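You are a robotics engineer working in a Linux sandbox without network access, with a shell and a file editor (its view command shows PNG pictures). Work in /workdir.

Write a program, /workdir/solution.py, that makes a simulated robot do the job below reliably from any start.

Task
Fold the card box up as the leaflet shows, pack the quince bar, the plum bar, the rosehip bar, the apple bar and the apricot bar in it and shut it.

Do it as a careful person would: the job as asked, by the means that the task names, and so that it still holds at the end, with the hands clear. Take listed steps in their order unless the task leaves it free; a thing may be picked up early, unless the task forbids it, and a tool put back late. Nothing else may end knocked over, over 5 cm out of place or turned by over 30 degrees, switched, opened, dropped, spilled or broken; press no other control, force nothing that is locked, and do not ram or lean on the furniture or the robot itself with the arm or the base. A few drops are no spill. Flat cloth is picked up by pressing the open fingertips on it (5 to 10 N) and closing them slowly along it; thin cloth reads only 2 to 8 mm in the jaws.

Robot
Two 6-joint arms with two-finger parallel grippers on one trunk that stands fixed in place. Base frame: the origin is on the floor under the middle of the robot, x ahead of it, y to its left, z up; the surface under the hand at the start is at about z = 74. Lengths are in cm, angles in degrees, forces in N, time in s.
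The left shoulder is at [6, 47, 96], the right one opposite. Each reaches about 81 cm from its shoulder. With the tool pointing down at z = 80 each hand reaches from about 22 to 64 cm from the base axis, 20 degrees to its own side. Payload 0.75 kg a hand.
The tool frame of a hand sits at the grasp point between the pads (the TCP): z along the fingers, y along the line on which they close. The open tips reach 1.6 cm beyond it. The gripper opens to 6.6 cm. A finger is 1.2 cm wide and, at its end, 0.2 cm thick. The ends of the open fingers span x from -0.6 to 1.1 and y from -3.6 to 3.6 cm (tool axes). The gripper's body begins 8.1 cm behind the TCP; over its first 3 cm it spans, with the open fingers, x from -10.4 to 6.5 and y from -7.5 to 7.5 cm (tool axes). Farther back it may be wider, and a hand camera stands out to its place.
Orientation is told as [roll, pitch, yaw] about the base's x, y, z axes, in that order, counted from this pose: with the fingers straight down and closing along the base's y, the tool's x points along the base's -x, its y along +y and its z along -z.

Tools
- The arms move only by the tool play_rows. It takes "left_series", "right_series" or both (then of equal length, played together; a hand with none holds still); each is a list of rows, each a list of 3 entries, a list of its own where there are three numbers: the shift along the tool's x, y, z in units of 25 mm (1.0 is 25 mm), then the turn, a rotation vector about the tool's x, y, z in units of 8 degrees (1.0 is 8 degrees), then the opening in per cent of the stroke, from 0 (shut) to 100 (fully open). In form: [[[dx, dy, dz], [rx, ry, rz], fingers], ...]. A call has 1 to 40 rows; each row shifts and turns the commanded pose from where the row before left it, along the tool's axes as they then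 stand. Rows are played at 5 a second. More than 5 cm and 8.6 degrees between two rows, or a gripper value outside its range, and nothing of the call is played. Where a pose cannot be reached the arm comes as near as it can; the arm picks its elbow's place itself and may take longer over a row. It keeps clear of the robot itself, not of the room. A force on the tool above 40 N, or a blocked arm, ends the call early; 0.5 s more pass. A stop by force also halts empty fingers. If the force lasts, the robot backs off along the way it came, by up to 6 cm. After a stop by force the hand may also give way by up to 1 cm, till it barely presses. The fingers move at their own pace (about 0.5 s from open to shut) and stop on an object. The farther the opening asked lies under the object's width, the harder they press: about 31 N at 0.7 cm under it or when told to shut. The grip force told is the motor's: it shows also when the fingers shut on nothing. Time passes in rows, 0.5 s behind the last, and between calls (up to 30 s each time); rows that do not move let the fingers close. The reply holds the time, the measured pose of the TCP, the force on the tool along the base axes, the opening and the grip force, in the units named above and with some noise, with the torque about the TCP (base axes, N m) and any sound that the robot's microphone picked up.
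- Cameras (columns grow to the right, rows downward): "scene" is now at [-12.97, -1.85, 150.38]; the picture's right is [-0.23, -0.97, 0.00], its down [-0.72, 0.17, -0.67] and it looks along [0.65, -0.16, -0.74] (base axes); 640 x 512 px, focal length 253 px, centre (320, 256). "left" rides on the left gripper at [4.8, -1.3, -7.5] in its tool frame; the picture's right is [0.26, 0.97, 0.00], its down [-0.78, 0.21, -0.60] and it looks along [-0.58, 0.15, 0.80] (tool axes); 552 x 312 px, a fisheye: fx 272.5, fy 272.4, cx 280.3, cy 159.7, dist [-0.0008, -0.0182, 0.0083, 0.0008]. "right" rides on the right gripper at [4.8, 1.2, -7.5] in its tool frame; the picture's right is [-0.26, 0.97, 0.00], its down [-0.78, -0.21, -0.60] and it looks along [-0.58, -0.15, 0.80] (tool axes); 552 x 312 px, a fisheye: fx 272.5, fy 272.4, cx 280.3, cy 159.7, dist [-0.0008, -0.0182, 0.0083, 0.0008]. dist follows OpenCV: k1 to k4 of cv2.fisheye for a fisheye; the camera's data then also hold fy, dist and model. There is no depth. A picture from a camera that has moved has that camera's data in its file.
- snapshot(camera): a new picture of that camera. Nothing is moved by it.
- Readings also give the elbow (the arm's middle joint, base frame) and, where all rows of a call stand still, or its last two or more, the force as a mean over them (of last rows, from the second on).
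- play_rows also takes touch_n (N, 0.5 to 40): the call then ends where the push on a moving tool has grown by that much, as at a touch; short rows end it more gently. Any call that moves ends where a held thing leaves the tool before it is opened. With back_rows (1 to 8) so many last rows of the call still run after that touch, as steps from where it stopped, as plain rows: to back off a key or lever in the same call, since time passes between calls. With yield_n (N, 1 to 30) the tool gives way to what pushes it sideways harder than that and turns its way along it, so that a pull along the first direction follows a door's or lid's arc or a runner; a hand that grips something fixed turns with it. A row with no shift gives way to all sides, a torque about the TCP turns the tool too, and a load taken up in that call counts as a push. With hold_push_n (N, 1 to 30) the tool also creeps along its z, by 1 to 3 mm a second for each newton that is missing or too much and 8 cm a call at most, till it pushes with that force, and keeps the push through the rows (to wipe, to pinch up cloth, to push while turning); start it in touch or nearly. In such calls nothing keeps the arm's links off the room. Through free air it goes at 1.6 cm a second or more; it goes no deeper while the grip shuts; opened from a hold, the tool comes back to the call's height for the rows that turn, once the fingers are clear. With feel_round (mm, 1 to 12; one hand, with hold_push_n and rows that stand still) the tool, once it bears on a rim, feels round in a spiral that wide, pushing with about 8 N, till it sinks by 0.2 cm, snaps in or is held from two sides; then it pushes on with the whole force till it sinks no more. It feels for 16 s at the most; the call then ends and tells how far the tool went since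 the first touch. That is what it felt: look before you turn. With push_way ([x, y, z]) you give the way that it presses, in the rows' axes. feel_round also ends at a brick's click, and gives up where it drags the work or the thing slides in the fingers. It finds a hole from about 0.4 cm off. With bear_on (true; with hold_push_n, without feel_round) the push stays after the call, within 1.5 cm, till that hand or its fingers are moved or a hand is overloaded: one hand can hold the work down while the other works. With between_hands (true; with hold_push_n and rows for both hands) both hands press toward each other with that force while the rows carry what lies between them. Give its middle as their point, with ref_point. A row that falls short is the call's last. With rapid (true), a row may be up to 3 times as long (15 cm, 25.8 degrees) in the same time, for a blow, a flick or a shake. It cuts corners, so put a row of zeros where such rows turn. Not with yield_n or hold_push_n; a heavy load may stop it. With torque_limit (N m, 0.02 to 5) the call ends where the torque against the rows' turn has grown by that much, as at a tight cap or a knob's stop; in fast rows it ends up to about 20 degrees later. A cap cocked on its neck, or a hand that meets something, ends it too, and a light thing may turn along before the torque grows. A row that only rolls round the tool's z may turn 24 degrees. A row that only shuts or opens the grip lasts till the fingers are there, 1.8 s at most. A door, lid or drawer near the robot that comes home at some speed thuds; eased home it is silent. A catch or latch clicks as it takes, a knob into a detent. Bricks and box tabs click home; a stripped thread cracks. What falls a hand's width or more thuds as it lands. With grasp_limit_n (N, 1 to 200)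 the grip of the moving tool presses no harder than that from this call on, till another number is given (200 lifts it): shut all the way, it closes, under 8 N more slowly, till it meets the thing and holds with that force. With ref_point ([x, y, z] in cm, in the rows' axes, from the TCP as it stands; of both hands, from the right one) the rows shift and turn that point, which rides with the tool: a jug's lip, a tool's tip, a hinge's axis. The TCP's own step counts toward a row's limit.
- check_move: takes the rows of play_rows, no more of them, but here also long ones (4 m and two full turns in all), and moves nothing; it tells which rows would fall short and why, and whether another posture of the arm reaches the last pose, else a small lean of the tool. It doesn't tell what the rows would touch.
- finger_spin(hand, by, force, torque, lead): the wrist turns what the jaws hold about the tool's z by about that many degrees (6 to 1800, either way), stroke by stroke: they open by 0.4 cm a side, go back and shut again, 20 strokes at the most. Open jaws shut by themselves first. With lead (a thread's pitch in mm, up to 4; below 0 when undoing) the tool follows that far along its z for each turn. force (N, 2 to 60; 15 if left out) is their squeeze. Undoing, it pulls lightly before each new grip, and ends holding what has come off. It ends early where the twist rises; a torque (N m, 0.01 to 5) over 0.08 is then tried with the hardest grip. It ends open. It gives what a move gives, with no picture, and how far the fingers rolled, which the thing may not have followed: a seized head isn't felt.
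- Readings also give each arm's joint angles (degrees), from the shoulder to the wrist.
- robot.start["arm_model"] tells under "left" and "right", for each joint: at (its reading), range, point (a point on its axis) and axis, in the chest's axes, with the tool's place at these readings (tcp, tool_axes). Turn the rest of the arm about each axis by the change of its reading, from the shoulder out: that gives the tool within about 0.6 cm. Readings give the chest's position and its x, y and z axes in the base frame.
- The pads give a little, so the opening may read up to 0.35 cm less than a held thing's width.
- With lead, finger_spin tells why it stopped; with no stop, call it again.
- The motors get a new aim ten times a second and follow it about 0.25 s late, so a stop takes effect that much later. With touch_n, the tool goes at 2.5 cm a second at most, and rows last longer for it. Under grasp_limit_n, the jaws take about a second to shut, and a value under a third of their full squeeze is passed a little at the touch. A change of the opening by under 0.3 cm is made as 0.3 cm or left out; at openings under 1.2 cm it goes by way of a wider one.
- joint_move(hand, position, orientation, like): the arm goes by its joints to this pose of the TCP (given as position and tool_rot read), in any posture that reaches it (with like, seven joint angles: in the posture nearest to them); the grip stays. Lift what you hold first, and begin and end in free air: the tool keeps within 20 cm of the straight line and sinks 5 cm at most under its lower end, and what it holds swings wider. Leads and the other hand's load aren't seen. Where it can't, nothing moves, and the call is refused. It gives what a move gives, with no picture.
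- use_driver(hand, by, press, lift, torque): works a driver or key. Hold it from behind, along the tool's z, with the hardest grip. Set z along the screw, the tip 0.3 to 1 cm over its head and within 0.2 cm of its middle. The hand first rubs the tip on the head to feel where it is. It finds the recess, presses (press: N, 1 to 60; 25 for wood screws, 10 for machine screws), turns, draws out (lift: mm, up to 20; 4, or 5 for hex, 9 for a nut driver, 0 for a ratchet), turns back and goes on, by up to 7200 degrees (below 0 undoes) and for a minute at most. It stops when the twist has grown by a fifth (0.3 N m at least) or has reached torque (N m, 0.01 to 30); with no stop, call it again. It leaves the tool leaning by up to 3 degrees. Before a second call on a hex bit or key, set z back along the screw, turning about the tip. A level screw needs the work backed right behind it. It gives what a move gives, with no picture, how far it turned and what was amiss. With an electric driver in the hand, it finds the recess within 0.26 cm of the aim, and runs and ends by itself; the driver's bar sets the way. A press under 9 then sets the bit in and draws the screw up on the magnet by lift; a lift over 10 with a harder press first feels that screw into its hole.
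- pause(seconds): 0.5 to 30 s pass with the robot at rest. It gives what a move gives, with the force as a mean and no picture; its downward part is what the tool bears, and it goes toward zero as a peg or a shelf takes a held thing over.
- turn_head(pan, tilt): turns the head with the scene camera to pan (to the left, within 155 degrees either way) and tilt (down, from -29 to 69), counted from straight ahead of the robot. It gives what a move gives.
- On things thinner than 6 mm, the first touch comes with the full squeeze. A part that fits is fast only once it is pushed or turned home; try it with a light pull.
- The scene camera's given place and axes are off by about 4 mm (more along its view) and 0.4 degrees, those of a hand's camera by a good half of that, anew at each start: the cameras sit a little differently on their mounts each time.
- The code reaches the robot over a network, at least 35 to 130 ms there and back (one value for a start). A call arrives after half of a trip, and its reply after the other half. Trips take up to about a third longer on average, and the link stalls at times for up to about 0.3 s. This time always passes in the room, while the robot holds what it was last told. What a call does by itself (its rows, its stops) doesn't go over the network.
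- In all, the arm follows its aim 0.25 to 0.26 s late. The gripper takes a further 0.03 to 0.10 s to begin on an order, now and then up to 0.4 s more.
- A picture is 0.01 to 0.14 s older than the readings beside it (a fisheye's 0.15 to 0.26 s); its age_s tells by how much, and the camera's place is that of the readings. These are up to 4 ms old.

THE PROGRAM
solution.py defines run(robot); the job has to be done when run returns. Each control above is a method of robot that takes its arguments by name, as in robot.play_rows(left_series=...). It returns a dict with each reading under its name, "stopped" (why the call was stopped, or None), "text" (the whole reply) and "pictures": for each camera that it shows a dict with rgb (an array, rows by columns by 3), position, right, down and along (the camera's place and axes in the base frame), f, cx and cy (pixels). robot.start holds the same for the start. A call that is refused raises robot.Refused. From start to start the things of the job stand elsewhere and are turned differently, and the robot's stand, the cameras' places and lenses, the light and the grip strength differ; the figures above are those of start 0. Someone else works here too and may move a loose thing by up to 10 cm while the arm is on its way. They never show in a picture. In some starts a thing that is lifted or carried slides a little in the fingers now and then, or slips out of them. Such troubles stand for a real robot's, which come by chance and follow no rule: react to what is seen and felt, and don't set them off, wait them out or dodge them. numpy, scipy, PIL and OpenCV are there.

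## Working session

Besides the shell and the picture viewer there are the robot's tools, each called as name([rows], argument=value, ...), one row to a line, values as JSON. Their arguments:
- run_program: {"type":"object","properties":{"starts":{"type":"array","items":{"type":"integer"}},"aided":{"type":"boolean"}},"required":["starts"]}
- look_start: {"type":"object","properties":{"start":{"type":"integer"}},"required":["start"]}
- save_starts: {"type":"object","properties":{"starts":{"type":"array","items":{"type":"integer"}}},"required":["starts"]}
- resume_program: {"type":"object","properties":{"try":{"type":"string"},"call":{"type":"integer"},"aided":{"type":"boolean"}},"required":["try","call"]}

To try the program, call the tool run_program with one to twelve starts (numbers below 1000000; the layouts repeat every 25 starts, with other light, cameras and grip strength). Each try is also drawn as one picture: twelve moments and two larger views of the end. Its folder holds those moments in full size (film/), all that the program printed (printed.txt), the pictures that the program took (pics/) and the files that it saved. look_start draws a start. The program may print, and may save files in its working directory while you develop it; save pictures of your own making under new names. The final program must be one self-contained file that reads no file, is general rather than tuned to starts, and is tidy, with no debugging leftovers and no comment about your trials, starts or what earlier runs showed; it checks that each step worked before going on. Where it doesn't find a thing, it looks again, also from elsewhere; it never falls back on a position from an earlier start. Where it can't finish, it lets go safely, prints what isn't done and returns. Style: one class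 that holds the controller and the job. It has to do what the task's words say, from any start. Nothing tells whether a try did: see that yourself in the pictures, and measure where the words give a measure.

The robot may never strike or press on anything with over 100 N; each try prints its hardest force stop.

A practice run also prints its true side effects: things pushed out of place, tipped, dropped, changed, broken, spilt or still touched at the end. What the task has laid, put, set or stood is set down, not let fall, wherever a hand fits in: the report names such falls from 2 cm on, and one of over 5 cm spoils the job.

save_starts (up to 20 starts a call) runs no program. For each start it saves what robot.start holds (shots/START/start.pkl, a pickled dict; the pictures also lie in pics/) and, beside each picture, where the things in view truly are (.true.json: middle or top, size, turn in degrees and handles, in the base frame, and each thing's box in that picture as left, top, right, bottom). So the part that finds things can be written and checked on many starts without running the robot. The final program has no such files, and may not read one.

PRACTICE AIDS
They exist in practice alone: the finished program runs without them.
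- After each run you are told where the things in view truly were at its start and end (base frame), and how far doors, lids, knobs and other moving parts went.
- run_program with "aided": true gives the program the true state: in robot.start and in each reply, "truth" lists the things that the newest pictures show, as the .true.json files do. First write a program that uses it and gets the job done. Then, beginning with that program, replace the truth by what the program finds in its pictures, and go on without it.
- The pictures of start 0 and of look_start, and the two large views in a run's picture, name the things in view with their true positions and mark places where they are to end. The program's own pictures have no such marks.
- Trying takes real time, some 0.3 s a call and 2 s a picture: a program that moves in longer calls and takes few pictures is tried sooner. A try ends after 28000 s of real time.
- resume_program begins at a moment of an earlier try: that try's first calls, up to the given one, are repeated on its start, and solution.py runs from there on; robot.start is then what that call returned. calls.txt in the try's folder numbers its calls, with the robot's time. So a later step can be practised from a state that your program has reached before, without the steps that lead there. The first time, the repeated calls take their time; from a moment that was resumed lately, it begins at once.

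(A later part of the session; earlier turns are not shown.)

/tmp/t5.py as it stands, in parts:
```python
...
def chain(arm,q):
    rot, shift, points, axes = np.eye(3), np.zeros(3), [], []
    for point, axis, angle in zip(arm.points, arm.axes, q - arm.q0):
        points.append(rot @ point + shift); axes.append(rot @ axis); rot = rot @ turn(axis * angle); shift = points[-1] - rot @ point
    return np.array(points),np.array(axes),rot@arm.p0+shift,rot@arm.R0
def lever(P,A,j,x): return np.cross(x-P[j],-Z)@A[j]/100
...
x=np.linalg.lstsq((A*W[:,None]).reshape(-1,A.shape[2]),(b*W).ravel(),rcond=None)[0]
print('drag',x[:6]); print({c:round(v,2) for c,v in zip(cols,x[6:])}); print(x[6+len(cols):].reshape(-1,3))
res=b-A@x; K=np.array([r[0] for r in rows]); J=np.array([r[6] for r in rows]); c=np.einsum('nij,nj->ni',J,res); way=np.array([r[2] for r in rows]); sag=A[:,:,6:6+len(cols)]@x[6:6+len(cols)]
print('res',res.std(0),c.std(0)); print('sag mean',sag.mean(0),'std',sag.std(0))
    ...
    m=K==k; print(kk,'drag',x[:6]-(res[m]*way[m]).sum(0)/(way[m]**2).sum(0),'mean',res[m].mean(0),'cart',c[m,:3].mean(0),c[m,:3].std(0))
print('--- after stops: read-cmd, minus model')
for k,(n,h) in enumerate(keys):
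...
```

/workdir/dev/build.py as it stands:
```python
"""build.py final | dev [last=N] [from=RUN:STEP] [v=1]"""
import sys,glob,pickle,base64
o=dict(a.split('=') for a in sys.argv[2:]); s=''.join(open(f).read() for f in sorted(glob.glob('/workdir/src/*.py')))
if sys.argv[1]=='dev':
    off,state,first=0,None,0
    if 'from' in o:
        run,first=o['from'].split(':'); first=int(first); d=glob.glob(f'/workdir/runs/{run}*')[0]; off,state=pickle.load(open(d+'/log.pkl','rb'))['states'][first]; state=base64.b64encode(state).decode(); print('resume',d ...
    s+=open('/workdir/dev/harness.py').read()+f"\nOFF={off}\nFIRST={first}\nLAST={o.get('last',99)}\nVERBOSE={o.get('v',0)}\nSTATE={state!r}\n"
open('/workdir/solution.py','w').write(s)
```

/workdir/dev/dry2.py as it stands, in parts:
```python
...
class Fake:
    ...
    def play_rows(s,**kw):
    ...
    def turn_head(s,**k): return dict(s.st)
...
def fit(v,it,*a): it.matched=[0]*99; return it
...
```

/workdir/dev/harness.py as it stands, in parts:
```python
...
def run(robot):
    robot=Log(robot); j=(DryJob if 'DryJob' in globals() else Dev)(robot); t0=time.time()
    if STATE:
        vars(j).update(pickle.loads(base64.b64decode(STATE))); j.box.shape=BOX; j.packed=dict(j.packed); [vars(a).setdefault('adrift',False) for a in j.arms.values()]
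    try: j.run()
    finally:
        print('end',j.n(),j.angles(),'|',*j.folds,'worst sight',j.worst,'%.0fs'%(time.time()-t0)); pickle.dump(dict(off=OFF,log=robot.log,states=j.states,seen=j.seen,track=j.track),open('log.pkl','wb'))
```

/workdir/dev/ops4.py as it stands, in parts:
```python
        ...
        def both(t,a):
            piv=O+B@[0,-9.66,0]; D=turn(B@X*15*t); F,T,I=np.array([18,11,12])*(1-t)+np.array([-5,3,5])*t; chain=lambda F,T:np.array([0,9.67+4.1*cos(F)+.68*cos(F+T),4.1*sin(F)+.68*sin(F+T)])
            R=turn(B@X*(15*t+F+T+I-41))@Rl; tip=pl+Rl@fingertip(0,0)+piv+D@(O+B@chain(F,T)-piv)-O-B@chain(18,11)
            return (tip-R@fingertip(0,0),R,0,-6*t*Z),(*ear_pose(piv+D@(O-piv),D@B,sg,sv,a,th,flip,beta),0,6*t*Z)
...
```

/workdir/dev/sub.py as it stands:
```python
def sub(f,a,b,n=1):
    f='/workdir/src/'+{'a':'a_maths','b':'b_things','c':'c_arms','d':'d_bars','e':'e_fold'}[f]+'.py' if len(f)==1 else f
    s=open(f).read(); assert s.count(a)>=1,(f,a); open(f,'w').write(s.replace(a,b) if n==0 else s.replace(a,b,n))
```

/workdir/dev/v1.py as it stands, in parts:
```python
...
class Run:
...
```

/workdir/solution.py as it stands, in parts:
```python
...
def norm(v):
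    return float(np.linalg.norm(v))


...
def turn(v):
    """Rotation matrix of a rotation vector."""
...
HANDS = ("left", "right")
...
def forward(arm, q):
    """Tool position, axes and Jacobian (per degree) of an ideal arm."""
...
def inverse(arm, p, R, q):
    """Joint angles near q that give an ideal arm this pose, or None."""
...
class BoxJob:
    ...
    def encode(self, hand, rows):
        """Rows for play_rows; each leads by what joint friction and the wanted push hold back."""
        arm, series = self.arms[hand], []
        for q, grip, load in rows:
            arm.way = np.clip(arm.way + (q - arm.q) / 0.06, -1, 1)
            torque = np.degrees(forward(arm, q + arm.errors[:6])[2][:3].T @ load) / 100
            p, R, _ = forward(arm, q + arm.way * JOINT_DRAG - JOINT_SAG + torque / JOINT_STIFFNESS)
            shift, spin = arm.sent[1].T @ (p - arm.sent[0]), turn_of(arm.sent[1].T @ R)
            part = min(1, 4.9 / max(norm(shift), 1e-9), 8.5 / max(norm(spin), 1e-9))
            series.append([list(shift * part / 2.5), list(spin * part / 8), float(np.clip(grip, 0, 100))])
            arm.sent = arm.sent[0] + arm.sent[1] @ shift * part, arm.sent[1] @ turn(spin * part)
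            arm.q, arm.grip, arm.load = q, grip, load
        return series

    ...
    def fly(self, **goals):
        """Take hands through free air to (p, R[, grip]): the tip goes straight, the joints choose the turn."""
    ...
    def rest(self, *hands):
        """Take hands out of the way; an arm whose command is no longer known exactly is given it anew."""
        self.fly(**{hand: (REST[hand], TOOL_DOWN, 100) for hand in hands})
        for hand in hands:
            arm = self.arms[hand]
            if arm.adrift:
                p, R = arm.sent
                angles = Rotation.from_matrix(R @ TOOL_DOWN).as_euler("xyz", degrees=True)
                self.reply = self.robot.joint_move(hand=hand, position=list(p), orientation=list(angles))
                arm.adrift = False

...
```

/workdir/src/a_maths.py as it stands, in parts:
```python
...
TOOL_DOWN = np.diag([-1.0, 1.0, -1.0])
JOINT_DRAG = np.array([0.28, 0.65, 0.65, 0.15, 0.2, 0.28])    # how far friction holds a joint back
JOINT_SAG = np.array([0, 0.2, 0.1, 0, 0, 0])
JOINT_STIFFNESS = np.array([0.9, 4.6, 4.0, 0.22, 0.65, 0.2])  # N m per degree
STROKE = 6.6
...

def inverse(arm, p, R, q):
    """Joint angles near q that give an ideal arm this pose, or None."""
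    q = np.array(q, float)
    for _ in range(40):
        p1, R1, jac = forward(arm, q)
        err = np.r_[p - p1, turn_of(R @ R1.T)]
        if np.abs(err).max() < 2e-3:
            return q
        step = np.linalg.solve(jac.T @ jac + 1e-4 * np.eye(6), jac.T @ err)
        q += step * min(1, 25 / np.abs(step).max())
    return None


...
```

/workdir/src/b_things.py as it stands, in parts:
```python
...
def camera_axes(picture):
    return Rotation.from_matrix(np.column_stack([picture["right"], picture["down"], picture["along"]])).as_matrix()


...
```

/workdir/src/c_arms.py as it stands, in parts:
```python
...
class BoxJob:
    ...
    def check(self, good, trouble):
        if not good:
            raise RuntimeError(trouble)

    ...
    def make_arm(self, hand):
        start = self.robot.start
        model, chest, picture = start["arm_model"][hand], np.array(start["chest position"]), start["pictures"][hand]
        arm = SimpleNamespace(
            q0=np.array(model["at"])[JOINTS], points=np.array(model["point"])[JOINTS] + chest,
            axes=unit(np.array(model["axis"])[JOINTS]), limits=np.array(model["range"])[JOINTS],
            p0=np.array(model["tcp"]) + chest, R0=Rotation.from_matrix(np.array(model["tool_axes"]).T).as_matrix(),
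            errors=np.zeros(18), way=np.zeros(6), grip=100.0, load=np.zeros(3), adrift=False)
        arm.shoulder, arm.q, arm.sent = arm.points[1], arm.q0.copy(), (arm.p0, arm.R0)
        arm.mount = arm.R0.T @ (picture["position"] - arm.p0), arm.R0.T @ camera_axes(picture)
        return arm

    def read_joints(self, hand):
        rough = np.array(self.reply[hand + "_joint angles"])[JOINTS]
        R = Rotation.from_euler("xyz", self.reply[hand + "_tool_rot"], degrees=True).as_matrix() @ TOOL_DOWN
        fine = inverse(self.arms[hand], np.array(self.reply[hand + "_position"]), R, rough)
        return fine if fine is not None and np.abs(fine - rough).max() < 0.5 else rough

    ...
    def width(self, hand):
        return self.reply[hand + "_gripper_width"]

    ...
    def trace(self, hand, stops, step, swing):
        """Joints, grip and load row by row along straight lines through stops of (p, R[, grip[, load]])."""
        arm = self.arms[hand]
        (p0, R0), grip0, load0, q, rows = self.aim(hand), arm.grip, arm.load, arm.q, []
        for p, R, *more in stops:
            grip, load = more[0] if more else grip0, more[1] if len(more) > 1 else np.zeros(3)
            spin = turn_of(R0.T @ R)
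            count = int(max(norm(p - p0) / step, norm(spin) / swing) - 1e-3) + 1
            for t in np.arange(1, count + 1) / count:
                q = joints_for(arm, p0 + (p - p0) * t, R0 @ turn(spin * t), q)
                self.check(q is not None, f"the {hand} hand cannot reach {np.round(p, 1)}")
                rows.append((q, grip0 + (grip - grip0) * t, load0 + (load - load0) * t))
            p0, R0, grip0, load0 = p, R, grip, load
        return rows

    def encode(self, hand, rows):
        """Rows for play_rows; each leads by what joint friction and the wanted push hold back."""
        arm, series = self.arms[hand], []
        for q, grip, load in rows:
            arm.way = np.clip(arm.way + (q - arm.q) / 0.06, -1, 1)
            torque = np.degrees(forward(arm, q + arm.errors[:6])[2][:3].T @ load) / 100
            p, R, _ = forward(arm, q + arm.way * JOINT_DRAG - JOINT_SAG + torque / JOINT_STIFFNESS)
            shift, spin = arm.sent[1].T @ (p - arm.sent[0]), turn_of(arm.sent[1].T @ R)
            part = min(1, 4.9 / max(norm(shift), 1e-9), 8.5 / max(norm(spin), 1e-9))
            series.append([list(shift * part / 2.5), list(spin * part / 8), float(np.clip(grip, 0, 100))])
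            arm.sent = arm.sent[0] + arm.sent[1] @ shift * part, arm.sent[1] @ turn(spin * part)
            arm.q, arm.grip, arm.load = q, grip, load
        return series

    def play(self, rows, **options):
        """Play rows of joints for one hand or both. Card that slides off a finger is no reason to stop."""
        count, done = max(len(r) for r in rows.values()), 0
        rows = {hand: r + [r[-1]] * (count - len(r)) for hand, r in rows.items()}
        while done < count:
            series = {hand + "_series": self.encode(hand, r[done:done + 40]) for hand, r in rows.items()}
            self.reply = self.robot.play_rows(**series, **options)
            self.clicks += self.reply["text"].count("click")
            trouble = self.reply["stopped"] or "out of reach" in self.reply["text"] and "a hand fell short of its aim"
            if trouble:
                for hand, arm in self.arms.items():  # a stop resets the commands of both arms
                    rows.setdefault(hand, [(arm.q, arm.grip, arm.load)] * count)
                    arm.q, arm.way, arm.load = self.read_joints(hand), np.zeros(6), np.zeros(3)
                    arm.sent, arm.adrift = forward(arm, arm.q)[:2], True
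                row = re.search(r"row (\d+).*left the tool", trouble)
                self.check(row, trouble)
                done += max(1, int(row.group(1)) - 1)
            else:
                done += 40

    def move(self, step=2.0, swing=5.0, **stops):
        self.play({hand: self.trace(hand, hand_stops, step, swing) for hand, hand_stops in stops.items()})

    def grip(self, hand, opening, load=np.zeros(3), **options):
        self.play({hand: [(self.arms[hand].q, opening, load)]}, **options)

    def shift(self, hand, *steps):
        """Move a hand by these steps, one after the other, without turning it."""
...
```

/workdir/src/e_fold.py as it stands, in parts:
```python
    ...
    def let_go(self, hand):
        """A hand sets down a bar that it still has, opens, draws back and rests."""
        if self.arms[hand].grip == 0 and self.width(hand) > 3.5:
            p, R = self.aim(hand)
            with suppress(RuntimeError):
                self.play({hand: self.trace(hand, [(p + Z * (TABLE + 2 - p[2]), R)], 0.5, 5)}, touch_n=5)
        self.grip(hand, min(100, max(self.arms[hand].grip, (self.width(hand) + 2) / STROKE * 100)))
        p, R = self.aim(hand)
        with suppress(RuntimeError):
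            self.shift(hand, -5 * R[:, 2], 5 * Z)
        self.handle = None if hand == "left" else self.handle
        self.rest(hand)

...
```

```bash
cd /workdir; cat > /tmp/t6.py <<'EOF'
exec(open('/tmp/t5.py').read().split("print('--- after")[0].replace('print(','(lambda *a:0)('))
# simpler model on Jz
def feats(J): z=np.degrees(J[2])/-100; return z
use2={1:(1,2,-1),2:(2,4,-1),3:(3,),4:(4,)}
for use2 in ({1:(1,2,-1),2:(2,4,-1),3:(3,),4:(4,)},{1:(1,2,-1),2:(2,-1),3:(3,),4:(4,)},{1:(1,-1),2:(-1,),3:(3,),4:(4,)},{1:(1,),2:(2,-1),3:(3,),4:(4,)},{1:(1,-1),2:(2,-1),3:(3,),4:(4,-1)}):
    cols2=[(j,f) for j in use2 for f in use2[j]]; A=[]
    for k,st,way_,F,Ji,e,J,d in rows:
        M=np.zeros((6,6+len(cols2)+3*len(keys))); M[:,:6]=-np.diag(way_); z=np.r_[feats(J),1]
        for c,(j,f) in enumerate(cols2): M[j,6+c]=z[f]
        if st: M[:,6+len(cols2)+3*k:][:,:3]=Ji
        A.append(M)
    A=np.array(A); x2=np.linalg.lstsq((A*W[:,None]).reshape(-1,A.shape[2]),(b*W).ravel(),rcond=None)[0]; res=b-A@x2; J=np.array([r[6] for r in rows]); c=np.einsum('nij,nj->ni',J,res)
    print(x2[:6],{c:round(float(v),2) for c,v in zip(cols2,x2[6:])},res.std(0),c.std(0))
def sag(a,q):
    P,A_,p,R=chain(a,q); F=np.array([[lever(P,A_,j,x_) for x_ in (P[2],P[4],p)]+[lever(P,A_,j,p+10*R[:,0])-lever(P,A_,j,p)] for j in range(6)]); m=np.zeros(6)
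    for c,(j,f) in enumerate(cols): m[j]+=F[j,f]*x[6+c]
    return m
for hyp in ('H1','H2','H2b'):
  E=[]
  for name in S:
    r=Run(name); L=r.L; src=open(r.d+'/solution.py').read().split('\n')
    for h in HANDS:
        a=r.arms[h]; cmd=None; T={(n,hh):(w,q,way,load,read) for n,hh,w,q,way,load,read in r.P['track']}
        for i,(nm,kw,rep) in enumerate(L):
            if nm=='joint_move' and kw['hand']==h: cmd=None
            elif nm=='play_rows':
                if rep['stopped']:
                    q=r.q(i,h); cmd=forward(a,q-sag(a,q)*(hyp!='H1'))[:2]; why=rep['stopped'][28:50]
                    if hyp=='H2b': cmd=cmd[0],forward(a,q)[1]
                    continue
                if cmd is None: continue
                for s,t,_ in kw.get(h+'_series',[]): cmd=cmd[0]+cmd[1]@np.array(s)*2.5,cmd[1]@turn(np.array(t)*8)
                if (i,h) in T:
                    w,q,way,load,read=T[i,h]; line=int(w.split('<')[0].split(':')[1]) if ':' in w else 0
                    if norm(load)==0 and '.fly(' in src[line-1]:
                        qc=inverse(a,*cmd,q); e=read-qc+x[:6]*way-sag(a,qc); E.append(forward(a,qc)[2]@e)
                        if hyp=='H2': print(name,h,i,why,E[-1])
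  E=np.array(E); print(hyp,E.mean(0),np.sqrt((E**2).mean(0)))
EOF
python3 /tmp/t6.py
```

```text
[0.23 0.73 0.6  0.16 0.2  0.35] {(1, 1): 3.19, (1, 2): -2.81, (1, -1): 0.22, (2, 2): 1.17, (2, 4): -1.39, (2, -1): 0.25, (3, 3): 3.41, (4, 4): 2.37} [0.17 0.23 0.31 0.28 0.23 0.31] [0.13 0.13 0.14 0.21 0.25 0.29]
[0.23 0.73 0.6  0.16 0.2  0.35] {(1, 1): 3.2, (1, 2): -2.8, (1, -1): 0.22, (2, 2): 0.16, (2, -1): 0.54, (3, 3): 3.42, (4, 4): 2.37} [0.17 0.23 0.31 0.28 0.23 0.31] [0.13 0.13 0.14 0.21 0.26 0.29]
[0.23 0.62 0.6  0.16 0.2  0.35] {(1, 1): 2.48, (1, -1): -0.27, (2, -1): 0.58, (3, 3): 3.45, (4, 4): 2.36} [0.17 0.26 0.31 0.28 0.23 0.31] [0.13 0.13 0.17 0.22 0.27 0.29]
[0.23 0.59 0.6  0.16 0.2  0.35] {(1, 1): 1.84, (2, 2): 0.19, (2, -1): 0.53, (3, 3): 3.44, (4, 4): 2.36} [0.17 0.27 0.31 0.28 0.23 0.31] [0.13 0.13 0.18 0.23 0.29 0.29]
[0.23 0.62 0.6  0.16 0.21 0.35] {(1, 1): 2.48, (1, -1): -0.26, (2, 2): 0.15, (2, -1): 0.54, (3, 3): 3.4, (4, 4): 2.25, (4, -1): -0.02} [0.17 0.26 0.31 0.28 0.23 0.31] [0.13 0.13 0.17 0.22 0.27 0.29]
H1 [ 0.1   0.04  0.39  0.05 -0.89  0.04] [0.2  0.15 0.44 0.91 0.92 0.17]
065_start6 left 304 : the held thing left  [-0.12  0.05 -0.2   0.21  0.29 -0.12]
065_start6 left 421 ): the force on the to [-0.1   0.04 -0.05  0.   -0.24  0.06]
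065_start6 right 304 : the held thing left  [ 0.    0.17  0.02 -0.09 -0.    0.08]
065_start6 right 361 ): the force on the to [-0.1  -0.08 -0.27  0.37  0.03  0.27]
065_start6 right 381 ): the force on the to [-0.13 -0.03 -0.21  0.48  0.03 -0.02]
065_start9 left 153 : the held thing left  [ 0.03  0.1  -0.13  0.16  0.06  0.12]
065_start9 left 156 : the held thing left  [-0.17  0.02 -0.13  0.21  0.    0.04]
065_start9 left 215 d): the force on the t [ 0.17 -0.1  -0.02  0.47  0.51 -0.41]
065_start9 left 236 ): the force on the to [0.36 0.42 0.32 0.77 0.21 0.1 ]
065_start9 left 261 : the force on the too [-0.27 -0.06  0.21  0.1   0.58  0.29]
065_start9 right 153 : the held thing left  [-0.08 -0.09 -0.38  0.05  0.65 -0.01]
065_start9 right 172 : the held thing left  [-0.07  0.25 -0.21  0.24 -0.12  0.14]
065_start9 right 176 : the held thing left  [-0.05 -0.03  0.1   0.11 -0.28  0.03]
065_start9 right 211 d): the force on the t [-0.01  0.1   0.01 -0.14 -0.1  -0.1 ]
065_start9 right 232 ): the force on the to [ 0.13  0.08  0.35 -0.05 -0.1  -0.2 ]
065_start9 right 256 ): the force on the to [ 0.07  0.02  0.07 -0.16  0.2   0.1 ]
065_start22 left 313 : the held thing left  [-0.19 -0.02 -0.01  0.25  0.2  -0.13]
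065_start22 left 422 ): the force on the to [-0.12  0.13 -0.1   0.25 -0.15  0.07]
065_start22 right 164 ): the held thing left [ 0.02 -0.01  0.05  0.18  0.17  0.22]
065_start22 right 208 ): the held thing left [ 0.02  0.01 -0.09 -0.22  0.39  0.05]
065_start22 right 313 : the held thing left  [ 0.09  0.06 -0.01 -0.34  0.26  0.09]
065_start22 right 370 ): the force on the to [ 0.01 -0.25 -0.25  0.23  0.39  0.26]
065_start22 right 386 ): the force on the to [-0.05  0.1  -0.34  0.24  0.28  0.07]
065_start22 right 401 ): the force on the to [ 0.07 -0.12 -0.27  0.44  0.09  0.17]
065_start22 right 417 ): the force on the to [-0.04 -0.1  -0.12 -0.07  0.29 -0.14]
H2 [-0.02  0.03 -0.07  0.15  0.15  0.04] [0.13 0.13 0.2  0.29 0.28 0.16]
H2b [-0.33  0.05 -0.62  0.05 -0.89  0.04] [0.39 0.39 0.76 0.93 0.92 0.18]
```

```bash
cd /workdir; cp -r src /tmp/src_bak_065; cat > /tmp/ed.py <<'EOF'
exec(open('dev/sub.py').read())
sub('a','''JOINT_DRAG = np.array([0.28, 0.65, 0.65, 0.15, 0.2, 0.28])    # how far friction holds a joint back
JOINT_SAG = np.array([0, 0.2, 0.1, 0, 0, 0])
''','''JOINT_DRAG = np.array([0.23, 0.72, 0.6, 0.16, 0.2, 0.33])     # how far friction holds a joint back
''')
sub('a','''def inverse(arm''','''def sag(arm, q):
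    """How far the joints give under the arm's own weight."""
    rise = forward(arm, q)[2][2]
    return np.array([0, 0.22 - 1.83 * rise[1] + 1.6 * rise[2], 0.58, -1.95 * rise[3], -1.37 * rise[4], 0])


def inverse(arm''')
sub('c','''            errors=np.zeros(18), way=np.zeros(6), grip=100.0, load=np.zeros(3), adrift=False)
        arm.shoulder, arm.q, arm.sent = arm.points[1], arm.q0.copy(), (arm.p0, arm.R0)
        arm.mount = arm.R0.T @ (picture["position"] - arm.p0), arm.R0.T @ camera_axes(picture)
        return arm
''','''            errors=np.zeros(18), grip=100.0, effort=1.0)
        arm.shoulder = arm.points[1]
        arm.mount = arm.R0.T @ (picture["position"] - arm.p0), arm.R0.T @ camera_axes(picture)
        self.settle(arm, arm.q0)
        return arm

    def settle(self, arm, q):
        """Note that an arm has come to stand at these joint readings, under a command that is only roughly known."""
        arm.q, arm.way, arm.load = q, np.zeros(6), np.zeros(3)
        arm.sent, arm.adrift = forward(arm, q - sag(arm, q))[:2], True
''')
sub('c','''            torque = np.degrees(forward(arm, q + arm.errors[:6])[2][:3].T @ load) / 100
            p, R, _ = forward(arm, q + arm.way * JOINT_DRAG - JOINT_SAG + torque / JOINT_STIFFNESS)
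''','''            torque = np.degrees(forward(arm, q + arm.errors[:6])[2][:3].T @ load) * arm.effort / 100
            p, R, _ = forward(arm, q + arm.way * JOINT_DRAG - sag(arm, q) + torque / JOINT_STIFFNESS)
''')
sub('c','each leads by what joint friction and the wanted push hold back','each leads by what friction, weight and the wanted push hold back')
s=open('src/c_arms.py').read()
a=s.index('    def play(self'); b=s.index('    def move(self')
s=s[:a]+'''    def play(self, rows, **options):
        """Play rows of joints for one hand or both.

        Card that slides off a finger is no reason to stop, and a hand that pushed too hard goes on more gently.
        """
        count, done, stops = max(len(r) for r in rows.values()), 0, 0
        rows = {hand: r + [r[-1]] * (count - len(r)) for hand, r in rows.items()}
        while done < count:
            series = {hand + "_series": self.encode(hand, r[done:done + 40]) for hand, r in rows.items()}
            self.reply = self.robot.play_rows(**series, **options)
            self.clicks += self.reply["text"].count("click")
            trouble = self.reply["stopped"] or "out of reach" in self.reply["text"] and "a hand fell short of its aim"
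            if not trouble:
                done += 40
                continue
            for hand, arm in self.arms.items():  # a stop resets the commands of both arms
                rows.setdefault(hand, [(arm.q, arm.grip, arm.load)] * count)
                self.settle(arm, self.read_joints(hand))
            stop, stops = re.search(r"row (\\d+) \\((\\w+) hand.*(left the tool|passed its limit)", trouble), stops + 1
            self.check(stop and stops < 8, trouble)
            row, hand = done + int(stop[1]) - 1, stop[2]
            done = min(max(row, done + 1), count - 1)
            if stop[3] == "passed its limit":
                self.arms[hand].effort -= 0.25
                self.check(self.arms[hand].effort > 0.4 and max(norm(r[2]) for r in rows[hand]) > 5, trouble)

'''+s[b:]
s=s.replace('''            arm = self.arms[hand]
            if arm.adrift:''','''            arm = self.arms[hand]
            arm.effort = 1.0
            if arm.adrift:''')
open('src/c_arms.py','w').write(s)
EOF
python3 /tmp/ed.py; cat dev/dry2.py; grep -n JOINT_SAG -r src dev/*.py | head
```

```text
"""dry2.py START...: ideal robot, ideal sight; warns on reach and clearance"""
import sys,json,io,contextlib,traceback,glob,os
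src=''.join(open(f).read() for f in sorted(glob.glob('/workdir/src/*.py'))); open('/tmp/drysol.py','w').write(src)
exec(open('/workdir/dev/v0.py').read()); exec(compile(src,'/tmp/drysol.py','exec'))
def spheres(p,R,w,a,q):
    S=np.array([(0,y*(w/2+o),z,r) for y in(-1,1) for o,z,r in((.3,.8,.7),(.7,-2,1.4),(1.2,-5,2.3))]+[(0,y,-8.7,2.3) for y in(-6,-3,0,3,6)]+[(-6,0,-11.8,3),(-9.3,0,-11.8,3),(4.5,0,-8.3,2.3),(0,0,-12,3.5),(0,0,-16,3.5),(0,0,-20,3.5)])
    P=p+S[:,:3]@R.T; rot,sh=np.eye(3),np.zeros(3)
    for i in range(2):
        pt=rot@a.points[i]+sh; rot=rot@turn(a.axes[i]*(q[i]-a.q0[i])); sh=pt-rot@a.points[i]
    el=rot@a.points[2]+sh; wr=p-20*R[:,2]
    return np.vstack([P,[wr+(el-wr)*t for t in(.2,.4,.6,.8)]]),np.r_[S[:,3],3,3,3,3]
class Fake:
    class Refused(Exception): pass
    def __init__(s,n):
        s.start=pickle.load(open(f'/workdir/shots/{n}/start.pkl','rb')); s.t={}; s.n=n; s.rows=0; s.calls=0
        for c in ('scene','left','right'): s.t.update({x['name']:x for x in json.load(open(f'/workdir/shots/{n}/pics/000_{c}.true.json'))['things']})
        s.st={k:v for k,v in s.start.items() if k!='pictures'}; s.q={h:np.array(s.st[h+'_joint angles'])[JOINTS] for h in HANDS}
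    def play_rows(s,**kw):
        T={}; s.calls+=1; s.rows+=max(len(v) for k,v in kw.items() if 'series' in k)
        for h in HANDS:
            p=np.array(s.st[h+'_position']);R=Rotation.from_euler('xyz',s.st[h+'_tool_rot'],degrees=True).as_matrix()@TOOL_DOWN; a=s.j.arms[h]
            T[h]=[spheres(*true_pose(a,s.q[h]),s.st[h+'_gripper_width'],a,s.q[h]+a.errors[:6])]
            for r in kw.get(h+'_series',[]):
                p=p+R@np.array(r[0])*2.5; R=R@turn(np.array(r[1])*8); q=inverse(a,p,R,s.q[h])
                if norm(r[0])>1.955 or norm(r[1])>1.06: s.warn('clipped '+h,0)
                if q is not None:
                    if abs(q-s.q[h]).max()>25: s.warn('jump '+h,-abs(q-s.q[h]).max())
                    s.q[h]=q
                s.st[h+'_gripper_width']=max(s.j.held(h),r[2]*.066); T[h].append(spheres(*true_pose(a,s.q[h]),r[2]*.066,a,s.q[h]+a.errors[:6]))
                if stretch(a,p,R)>58: s.warn('far '+h,58-stretch(a,p,R))
                m=np.minimum(s.q[h]-a.limits[:,0],a.limits[:,1]-s.q[h])
                if m.min()<8: s.warn('limit %s %d'%(h,m.argmin()+1),m.min())
                if s.q[h][4]<10: s.warn('q5 '+h,s.q[h][4])
            s.st[h+'_position']=list(p); s.st[h+'_tool_rot']=list(Rotation.from_matrix(R@TOOL_DOWN).as_euler('xyz',degrees=True)); s.st[h+'_joint angles']=list(np.insert(s.q[h],2,0))
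        for i in range(max(map(len,T.values()))):
            (P,r),(Q,t)=[T[h][min(i,len(T[h])-1)] for h in T]; d=(np.linalg.norm(P[:,None]-Q,axis=2)-r[:,None]-t).min()
            if d<1: s.warn('hands',d)
            for h,(P,r) in (('left',(P,r)),('right',(Q,t))):
                d=(np.hypot(np.maximum(P[:,0]-18,0),np.maximum(P[:,2]-83,0))-r).min()
                if d<1.5: s.warn('deck '+h,d)
                d=(P[4:,2]-74-r[4:])[[1,*range(2,len(P)-4)]].min()
                if d<.5: s.warn('table '+h,d)
                d=(np.where(P[:,1]<12,(P[:,2]-74)*cos(42)-(P[:,0]-55)*sin(42),99)-r).min()
                if d<1 and not any(f.name in('pick','set_down','park','draw_near','take_inner_wall') for f in traceback.extract_stack()): s.warn('leaflet '+h,d)
        s.st['text']='click'; return dict(s.st)
    def warn(s,k,d):
        fr=[f for f in traceback.extract_stack() if 'drysol' in f.filename and f.name not in('run','play','move','shift','grip','fly','<module>')]
        k=k+' @'+'/'.join('%s:%d'%(f.name,f.lineno) for f in fr[-2:]); W[k]=min(W.get(k,(99,0)),(round(float(d),1),s.n))
    def pause(s,**k): return dict(s.st)
    def turn_head(s,**k): return dict(s.st)
class Dry(BoxJob):
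    def held(s,h): return s.hold if any(f.name in('pick','set_down') for f in traceback.extract_stack()) else .8 if h=='left' and s.box.angles.get('inner wall',0)>80 else .25
    def calibrate(s):
        s.box=true_box(s.robot.t); s.box.angles={}; s.rest(*HANDS); s.true={k:thing(BAR,(*s.robot.t[k+' bar']['centre'][:2],74),turn(Z*s.robot.t[k+' bar']['yaw'])) for k in WRAPPERS}; s.story=[]
        for h in HANDS if s.robot.n==STARTS[0] else ():
            for *p,a,b,c in VIEWPOINTS[h]: s.fly(**{h:(np.array(p,float),Rotation.from_euler('xyz',(a,b,c),degrees=True).as_matrix()@TOOL_DOWN)})
            s.rest(h)
    def see_box(s,*a):
        l=sys._getframe(1).f_locals
        if sys._getframe(1).f_code.co_name=='draw_near': s.box=thing(BOX,l['goal'].origin,l['goal'].axes); s.story.append('drag%s->%.0f'%(l['spot'][:2],l['outcome'](l['spot'])))
        elif sys._getframe(1).f_code.co_name=='place' and NOISE: d=rng.choice([-1,1],3)*(.8,.8,2.5); s.box=thing(BOX,s.box.origin+d*(1,1,0),s.box.axes@turn(Z*d[2]),s.box.angles); s.handle=swung((s.handle[0]+d*(1,1,0),s.handle[1]),s.box.origin,turn(Z*d[2]))
    def see_tipped(s,e): return e
    def sighted(s,h): return s.box.origin,s.box.axes
    def see_lid(s): return s.box.angles['back wall']+s.box.angles['lid']
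    def look(s,c='scene'): return None
    def see_bars(s): s.packed={k:(s.box.axes.T@(s.true[k].origin-s.box.origin))[:2] for k in s.carried}; s.bars={k:b for k,b in s.true.items() if k not in s.packed}
    def pick(s,h,name,lead,tilt):
        s.name,s.way=name,(lead,tilt); s.hold=5.7 if abs(sin(lead))>.7 else 4.3; s.story.append('%s:%s%d/%d'%(name[:3],h[0],lead,tilt)); return super().pick(h,name,lead,tilt)
    def set_down(s,h,p,R,*a):
        super().set_down(h,p,R,*a); s.true[s.name]=thing(BAR,np.r_[(p+R@fingertip())[:2],74],turn(Z*(np.degrees(np.arctan2(R[1,1],R[0,1]))-180-90*round(s.way[0]/90)))); s.story[-1]+='>%d,%d'%tuple(s.true[s.name].origin[:2])
def fit(v,it,*a): it.matched=[0]*99; return it
def best_fold(v,it,c): return it
def find_bar(view,name,box): b=J.true[name]; return thing(BAR,b.origin,b.axes)
EDGE=dict(zip(range(25),[52,35,45,47,45,40,52,41,35,30,40,45,41,46,44,40,35,51,37,35,46,40,34,41,35]))
def bare_table(view,box):
    free=(PLAN[...,1]<EDGE[J.robot.n])&(PLAN[...,0]>(27 if J.robot.n==9 else 0)); e=np.array([-13,-2,150.])
    for it in [box,*J.bars.values()]: free[free]=~covers(it,e,PLAN[free])
    return cv2.distanceTransform(free.astype(np.uint8),cv2.DIST_L2,5)*CELL
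NOISE=int(os.environ.get('NOISE',0)); rng=np.random.default_rng(NOISE); W={}; LAST=int(os.environ.get('LAST',99)); STARTS=[int(a) for a in sys.argv[1:]]
for n in STARTS:
    f=Fake(n); J=f.j=Dry(f)
    for a in J.arms.values(): a.errors[:6]=rng.normal(size=6)*ARM_ERRORS[:6]*(NOISE>0)
    try:
        for text,step in J.steps()[:LAST]: step()
        print(n,'ok',f.calls,f.rows,*J.story)
    except Exception: print(n,*J.story,'\n'.join(l for l in traceback.format_exc().split('\n') if 'drysol' in l or 'Error' in l)[-700:])
for k,v in W.items(): print('  WARN',k,v)
dev/core.py:14:JOINT_SAG = np.array([0, 0.2, 0.1, 0, 0, 0])
dev/core.py:189:            p, R, _ = forward(arm, q + arm.way * JOINT_DRAG - JOINT_SAG + torque / JOINT_STIFFNESS)
```

```bash
cd /workdir; python3 - <<'EOF'
exec(open('dev/sub.py').read())
sub('e','if self.arms[hand].grip == 0 and self.width(hand) > 3.5:','if self.width(hand) > 3.5 and self.arms[hand].grip == 0 and self.reply[hand + "_finger_force"] > 2:')
sub('dev/dry2.py',"    def turn_head(s,**k): return dict(s.st)","    def turn_head(s,**k): return dict(s.st)\n    def joint_move(s,**k): return dict(s.st)")
sub('dev/dry2.py',"def fit(v,it,*a)","def sag(a,q): return np.zeros(6)\ndef fit(v,it,*a)")
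sub('dev/harness.py',"[vars(a).setdefault('adrift',False) for a in j.arms.values()]","[vars(a).setdefault('effort',1.) for a in j.arms.values()]")
import pickle
L=pickle.load(open('runs/065_start22/log.pkl','rb'))['log']
print([e[2]['stopped'] for e in L if e[2].get('stopped')][:6])
EOF
python3 dev/dry2.py 13 9
python3 dev/build.py dev
```

```text
['stopped in row 3 (right hand): the held thing left the tool; the commanded pose is now the measured one', 'stopped in row 8 (right hand): the held thing left the tool; the commanded pose is now the measured one', 'stopped in row 5 (left hand): the held thing left the tool; the commanded pose is now the measured one', 'stopped in row 1 (left hand): the held thing left the tool; the commanded pose is now the measured one', 'stopped in row 4 (right hand): the force on the tool passed its limit at 40 N (the readings are from after the stop); the commanded pose is now the measured one', 'stopped in row 2 (right hand): the force on the tool passed its limit at 40 N (the readings are from after the stop); the commanded pose is now the measured one']
13 ok 317 2471 ros:l0/25>40,18 qui:l180/25>48,17 apr:r97/45>33,10 apr:l0/25>41,26 qui:l180/25>34,-1 ros:l0/25>29,-5 app:l0/25>38,-6 plu:l0/25>30,3 apr:l0/25>39,2
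9 ok 323 2406 app:l0/25>41,17 apr:l168/45>31,17 qui:l0/45>49,17 plu:l270/25>31,24 ros:r204/45>40,4 ros:l0/25>40,25 drag[5. 0.]->0 qui:l0/25>34,-1 apr:l0/25>29,-5 app:l0/25>38,-6 plu:l180/25>30,3 ros:l0/25>39,2
  WARN clipped left @ (0.0, 13)
  WARN limit right 2 @park:898/pick:858 (5.1, 9)
  WARN limit right 2 @park:898/pick:860 (5.1, 9)
  WARN clipped left @place:1027/take_inner_wall:985 (0.0, 13)
  WARN table left @fold_side:1091/pinch_upright:1043 (-0.6, 9)
  WARN table left @fold_side:1091/pinch_upright:1056 (-0.1, 9)
  WARN table right @fold:1110/fold_side:1099 (0.3, 9)
  WARN table right @fold:1110/fold_side:1101 (0.3, 9)
  WARN table right @fold:1110/fold_side:1098 (0.4, 9)
  WARN hands @fold:1110/fold_ear:1136 (0.7, 9)
  WARN hands @fold:1110/fold_ear:1137 (0.7, 9)
  WARN hands @fold:1110/fold_ear:1143 (0.7, 9)
  WARN table left @fold:1110/fold_ear:1143 (-0.7, 9)
  WARN hands @fold:1110/fold_ear:1148 (0.5, 9)
  WARN jump right @fold:1110/fold_lid_part:1219 (-32.3, 13)
  WARN jump right @fold:1110/fold_lid_part:1222 (-35.3, 13)
  WARN clipped left @pack:935/pick:848 (0.0, 13)
  WARN limit left 2 @park:898/pick:858 (4.2, 9)
  WARN limit left 2 @park:898/pick:860 (4.2, 9)
  WARN limit left 2 @park:899/set_down:869 (7.8, 9)
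  WARN clipped left @park:899/set_down:870 (0.0, 9)
  WARN clipped left @park:900/rest:669 (0.0, 9)
  WARN table left @place:1027/take_inner_wall:994 (0.5, 9)
```

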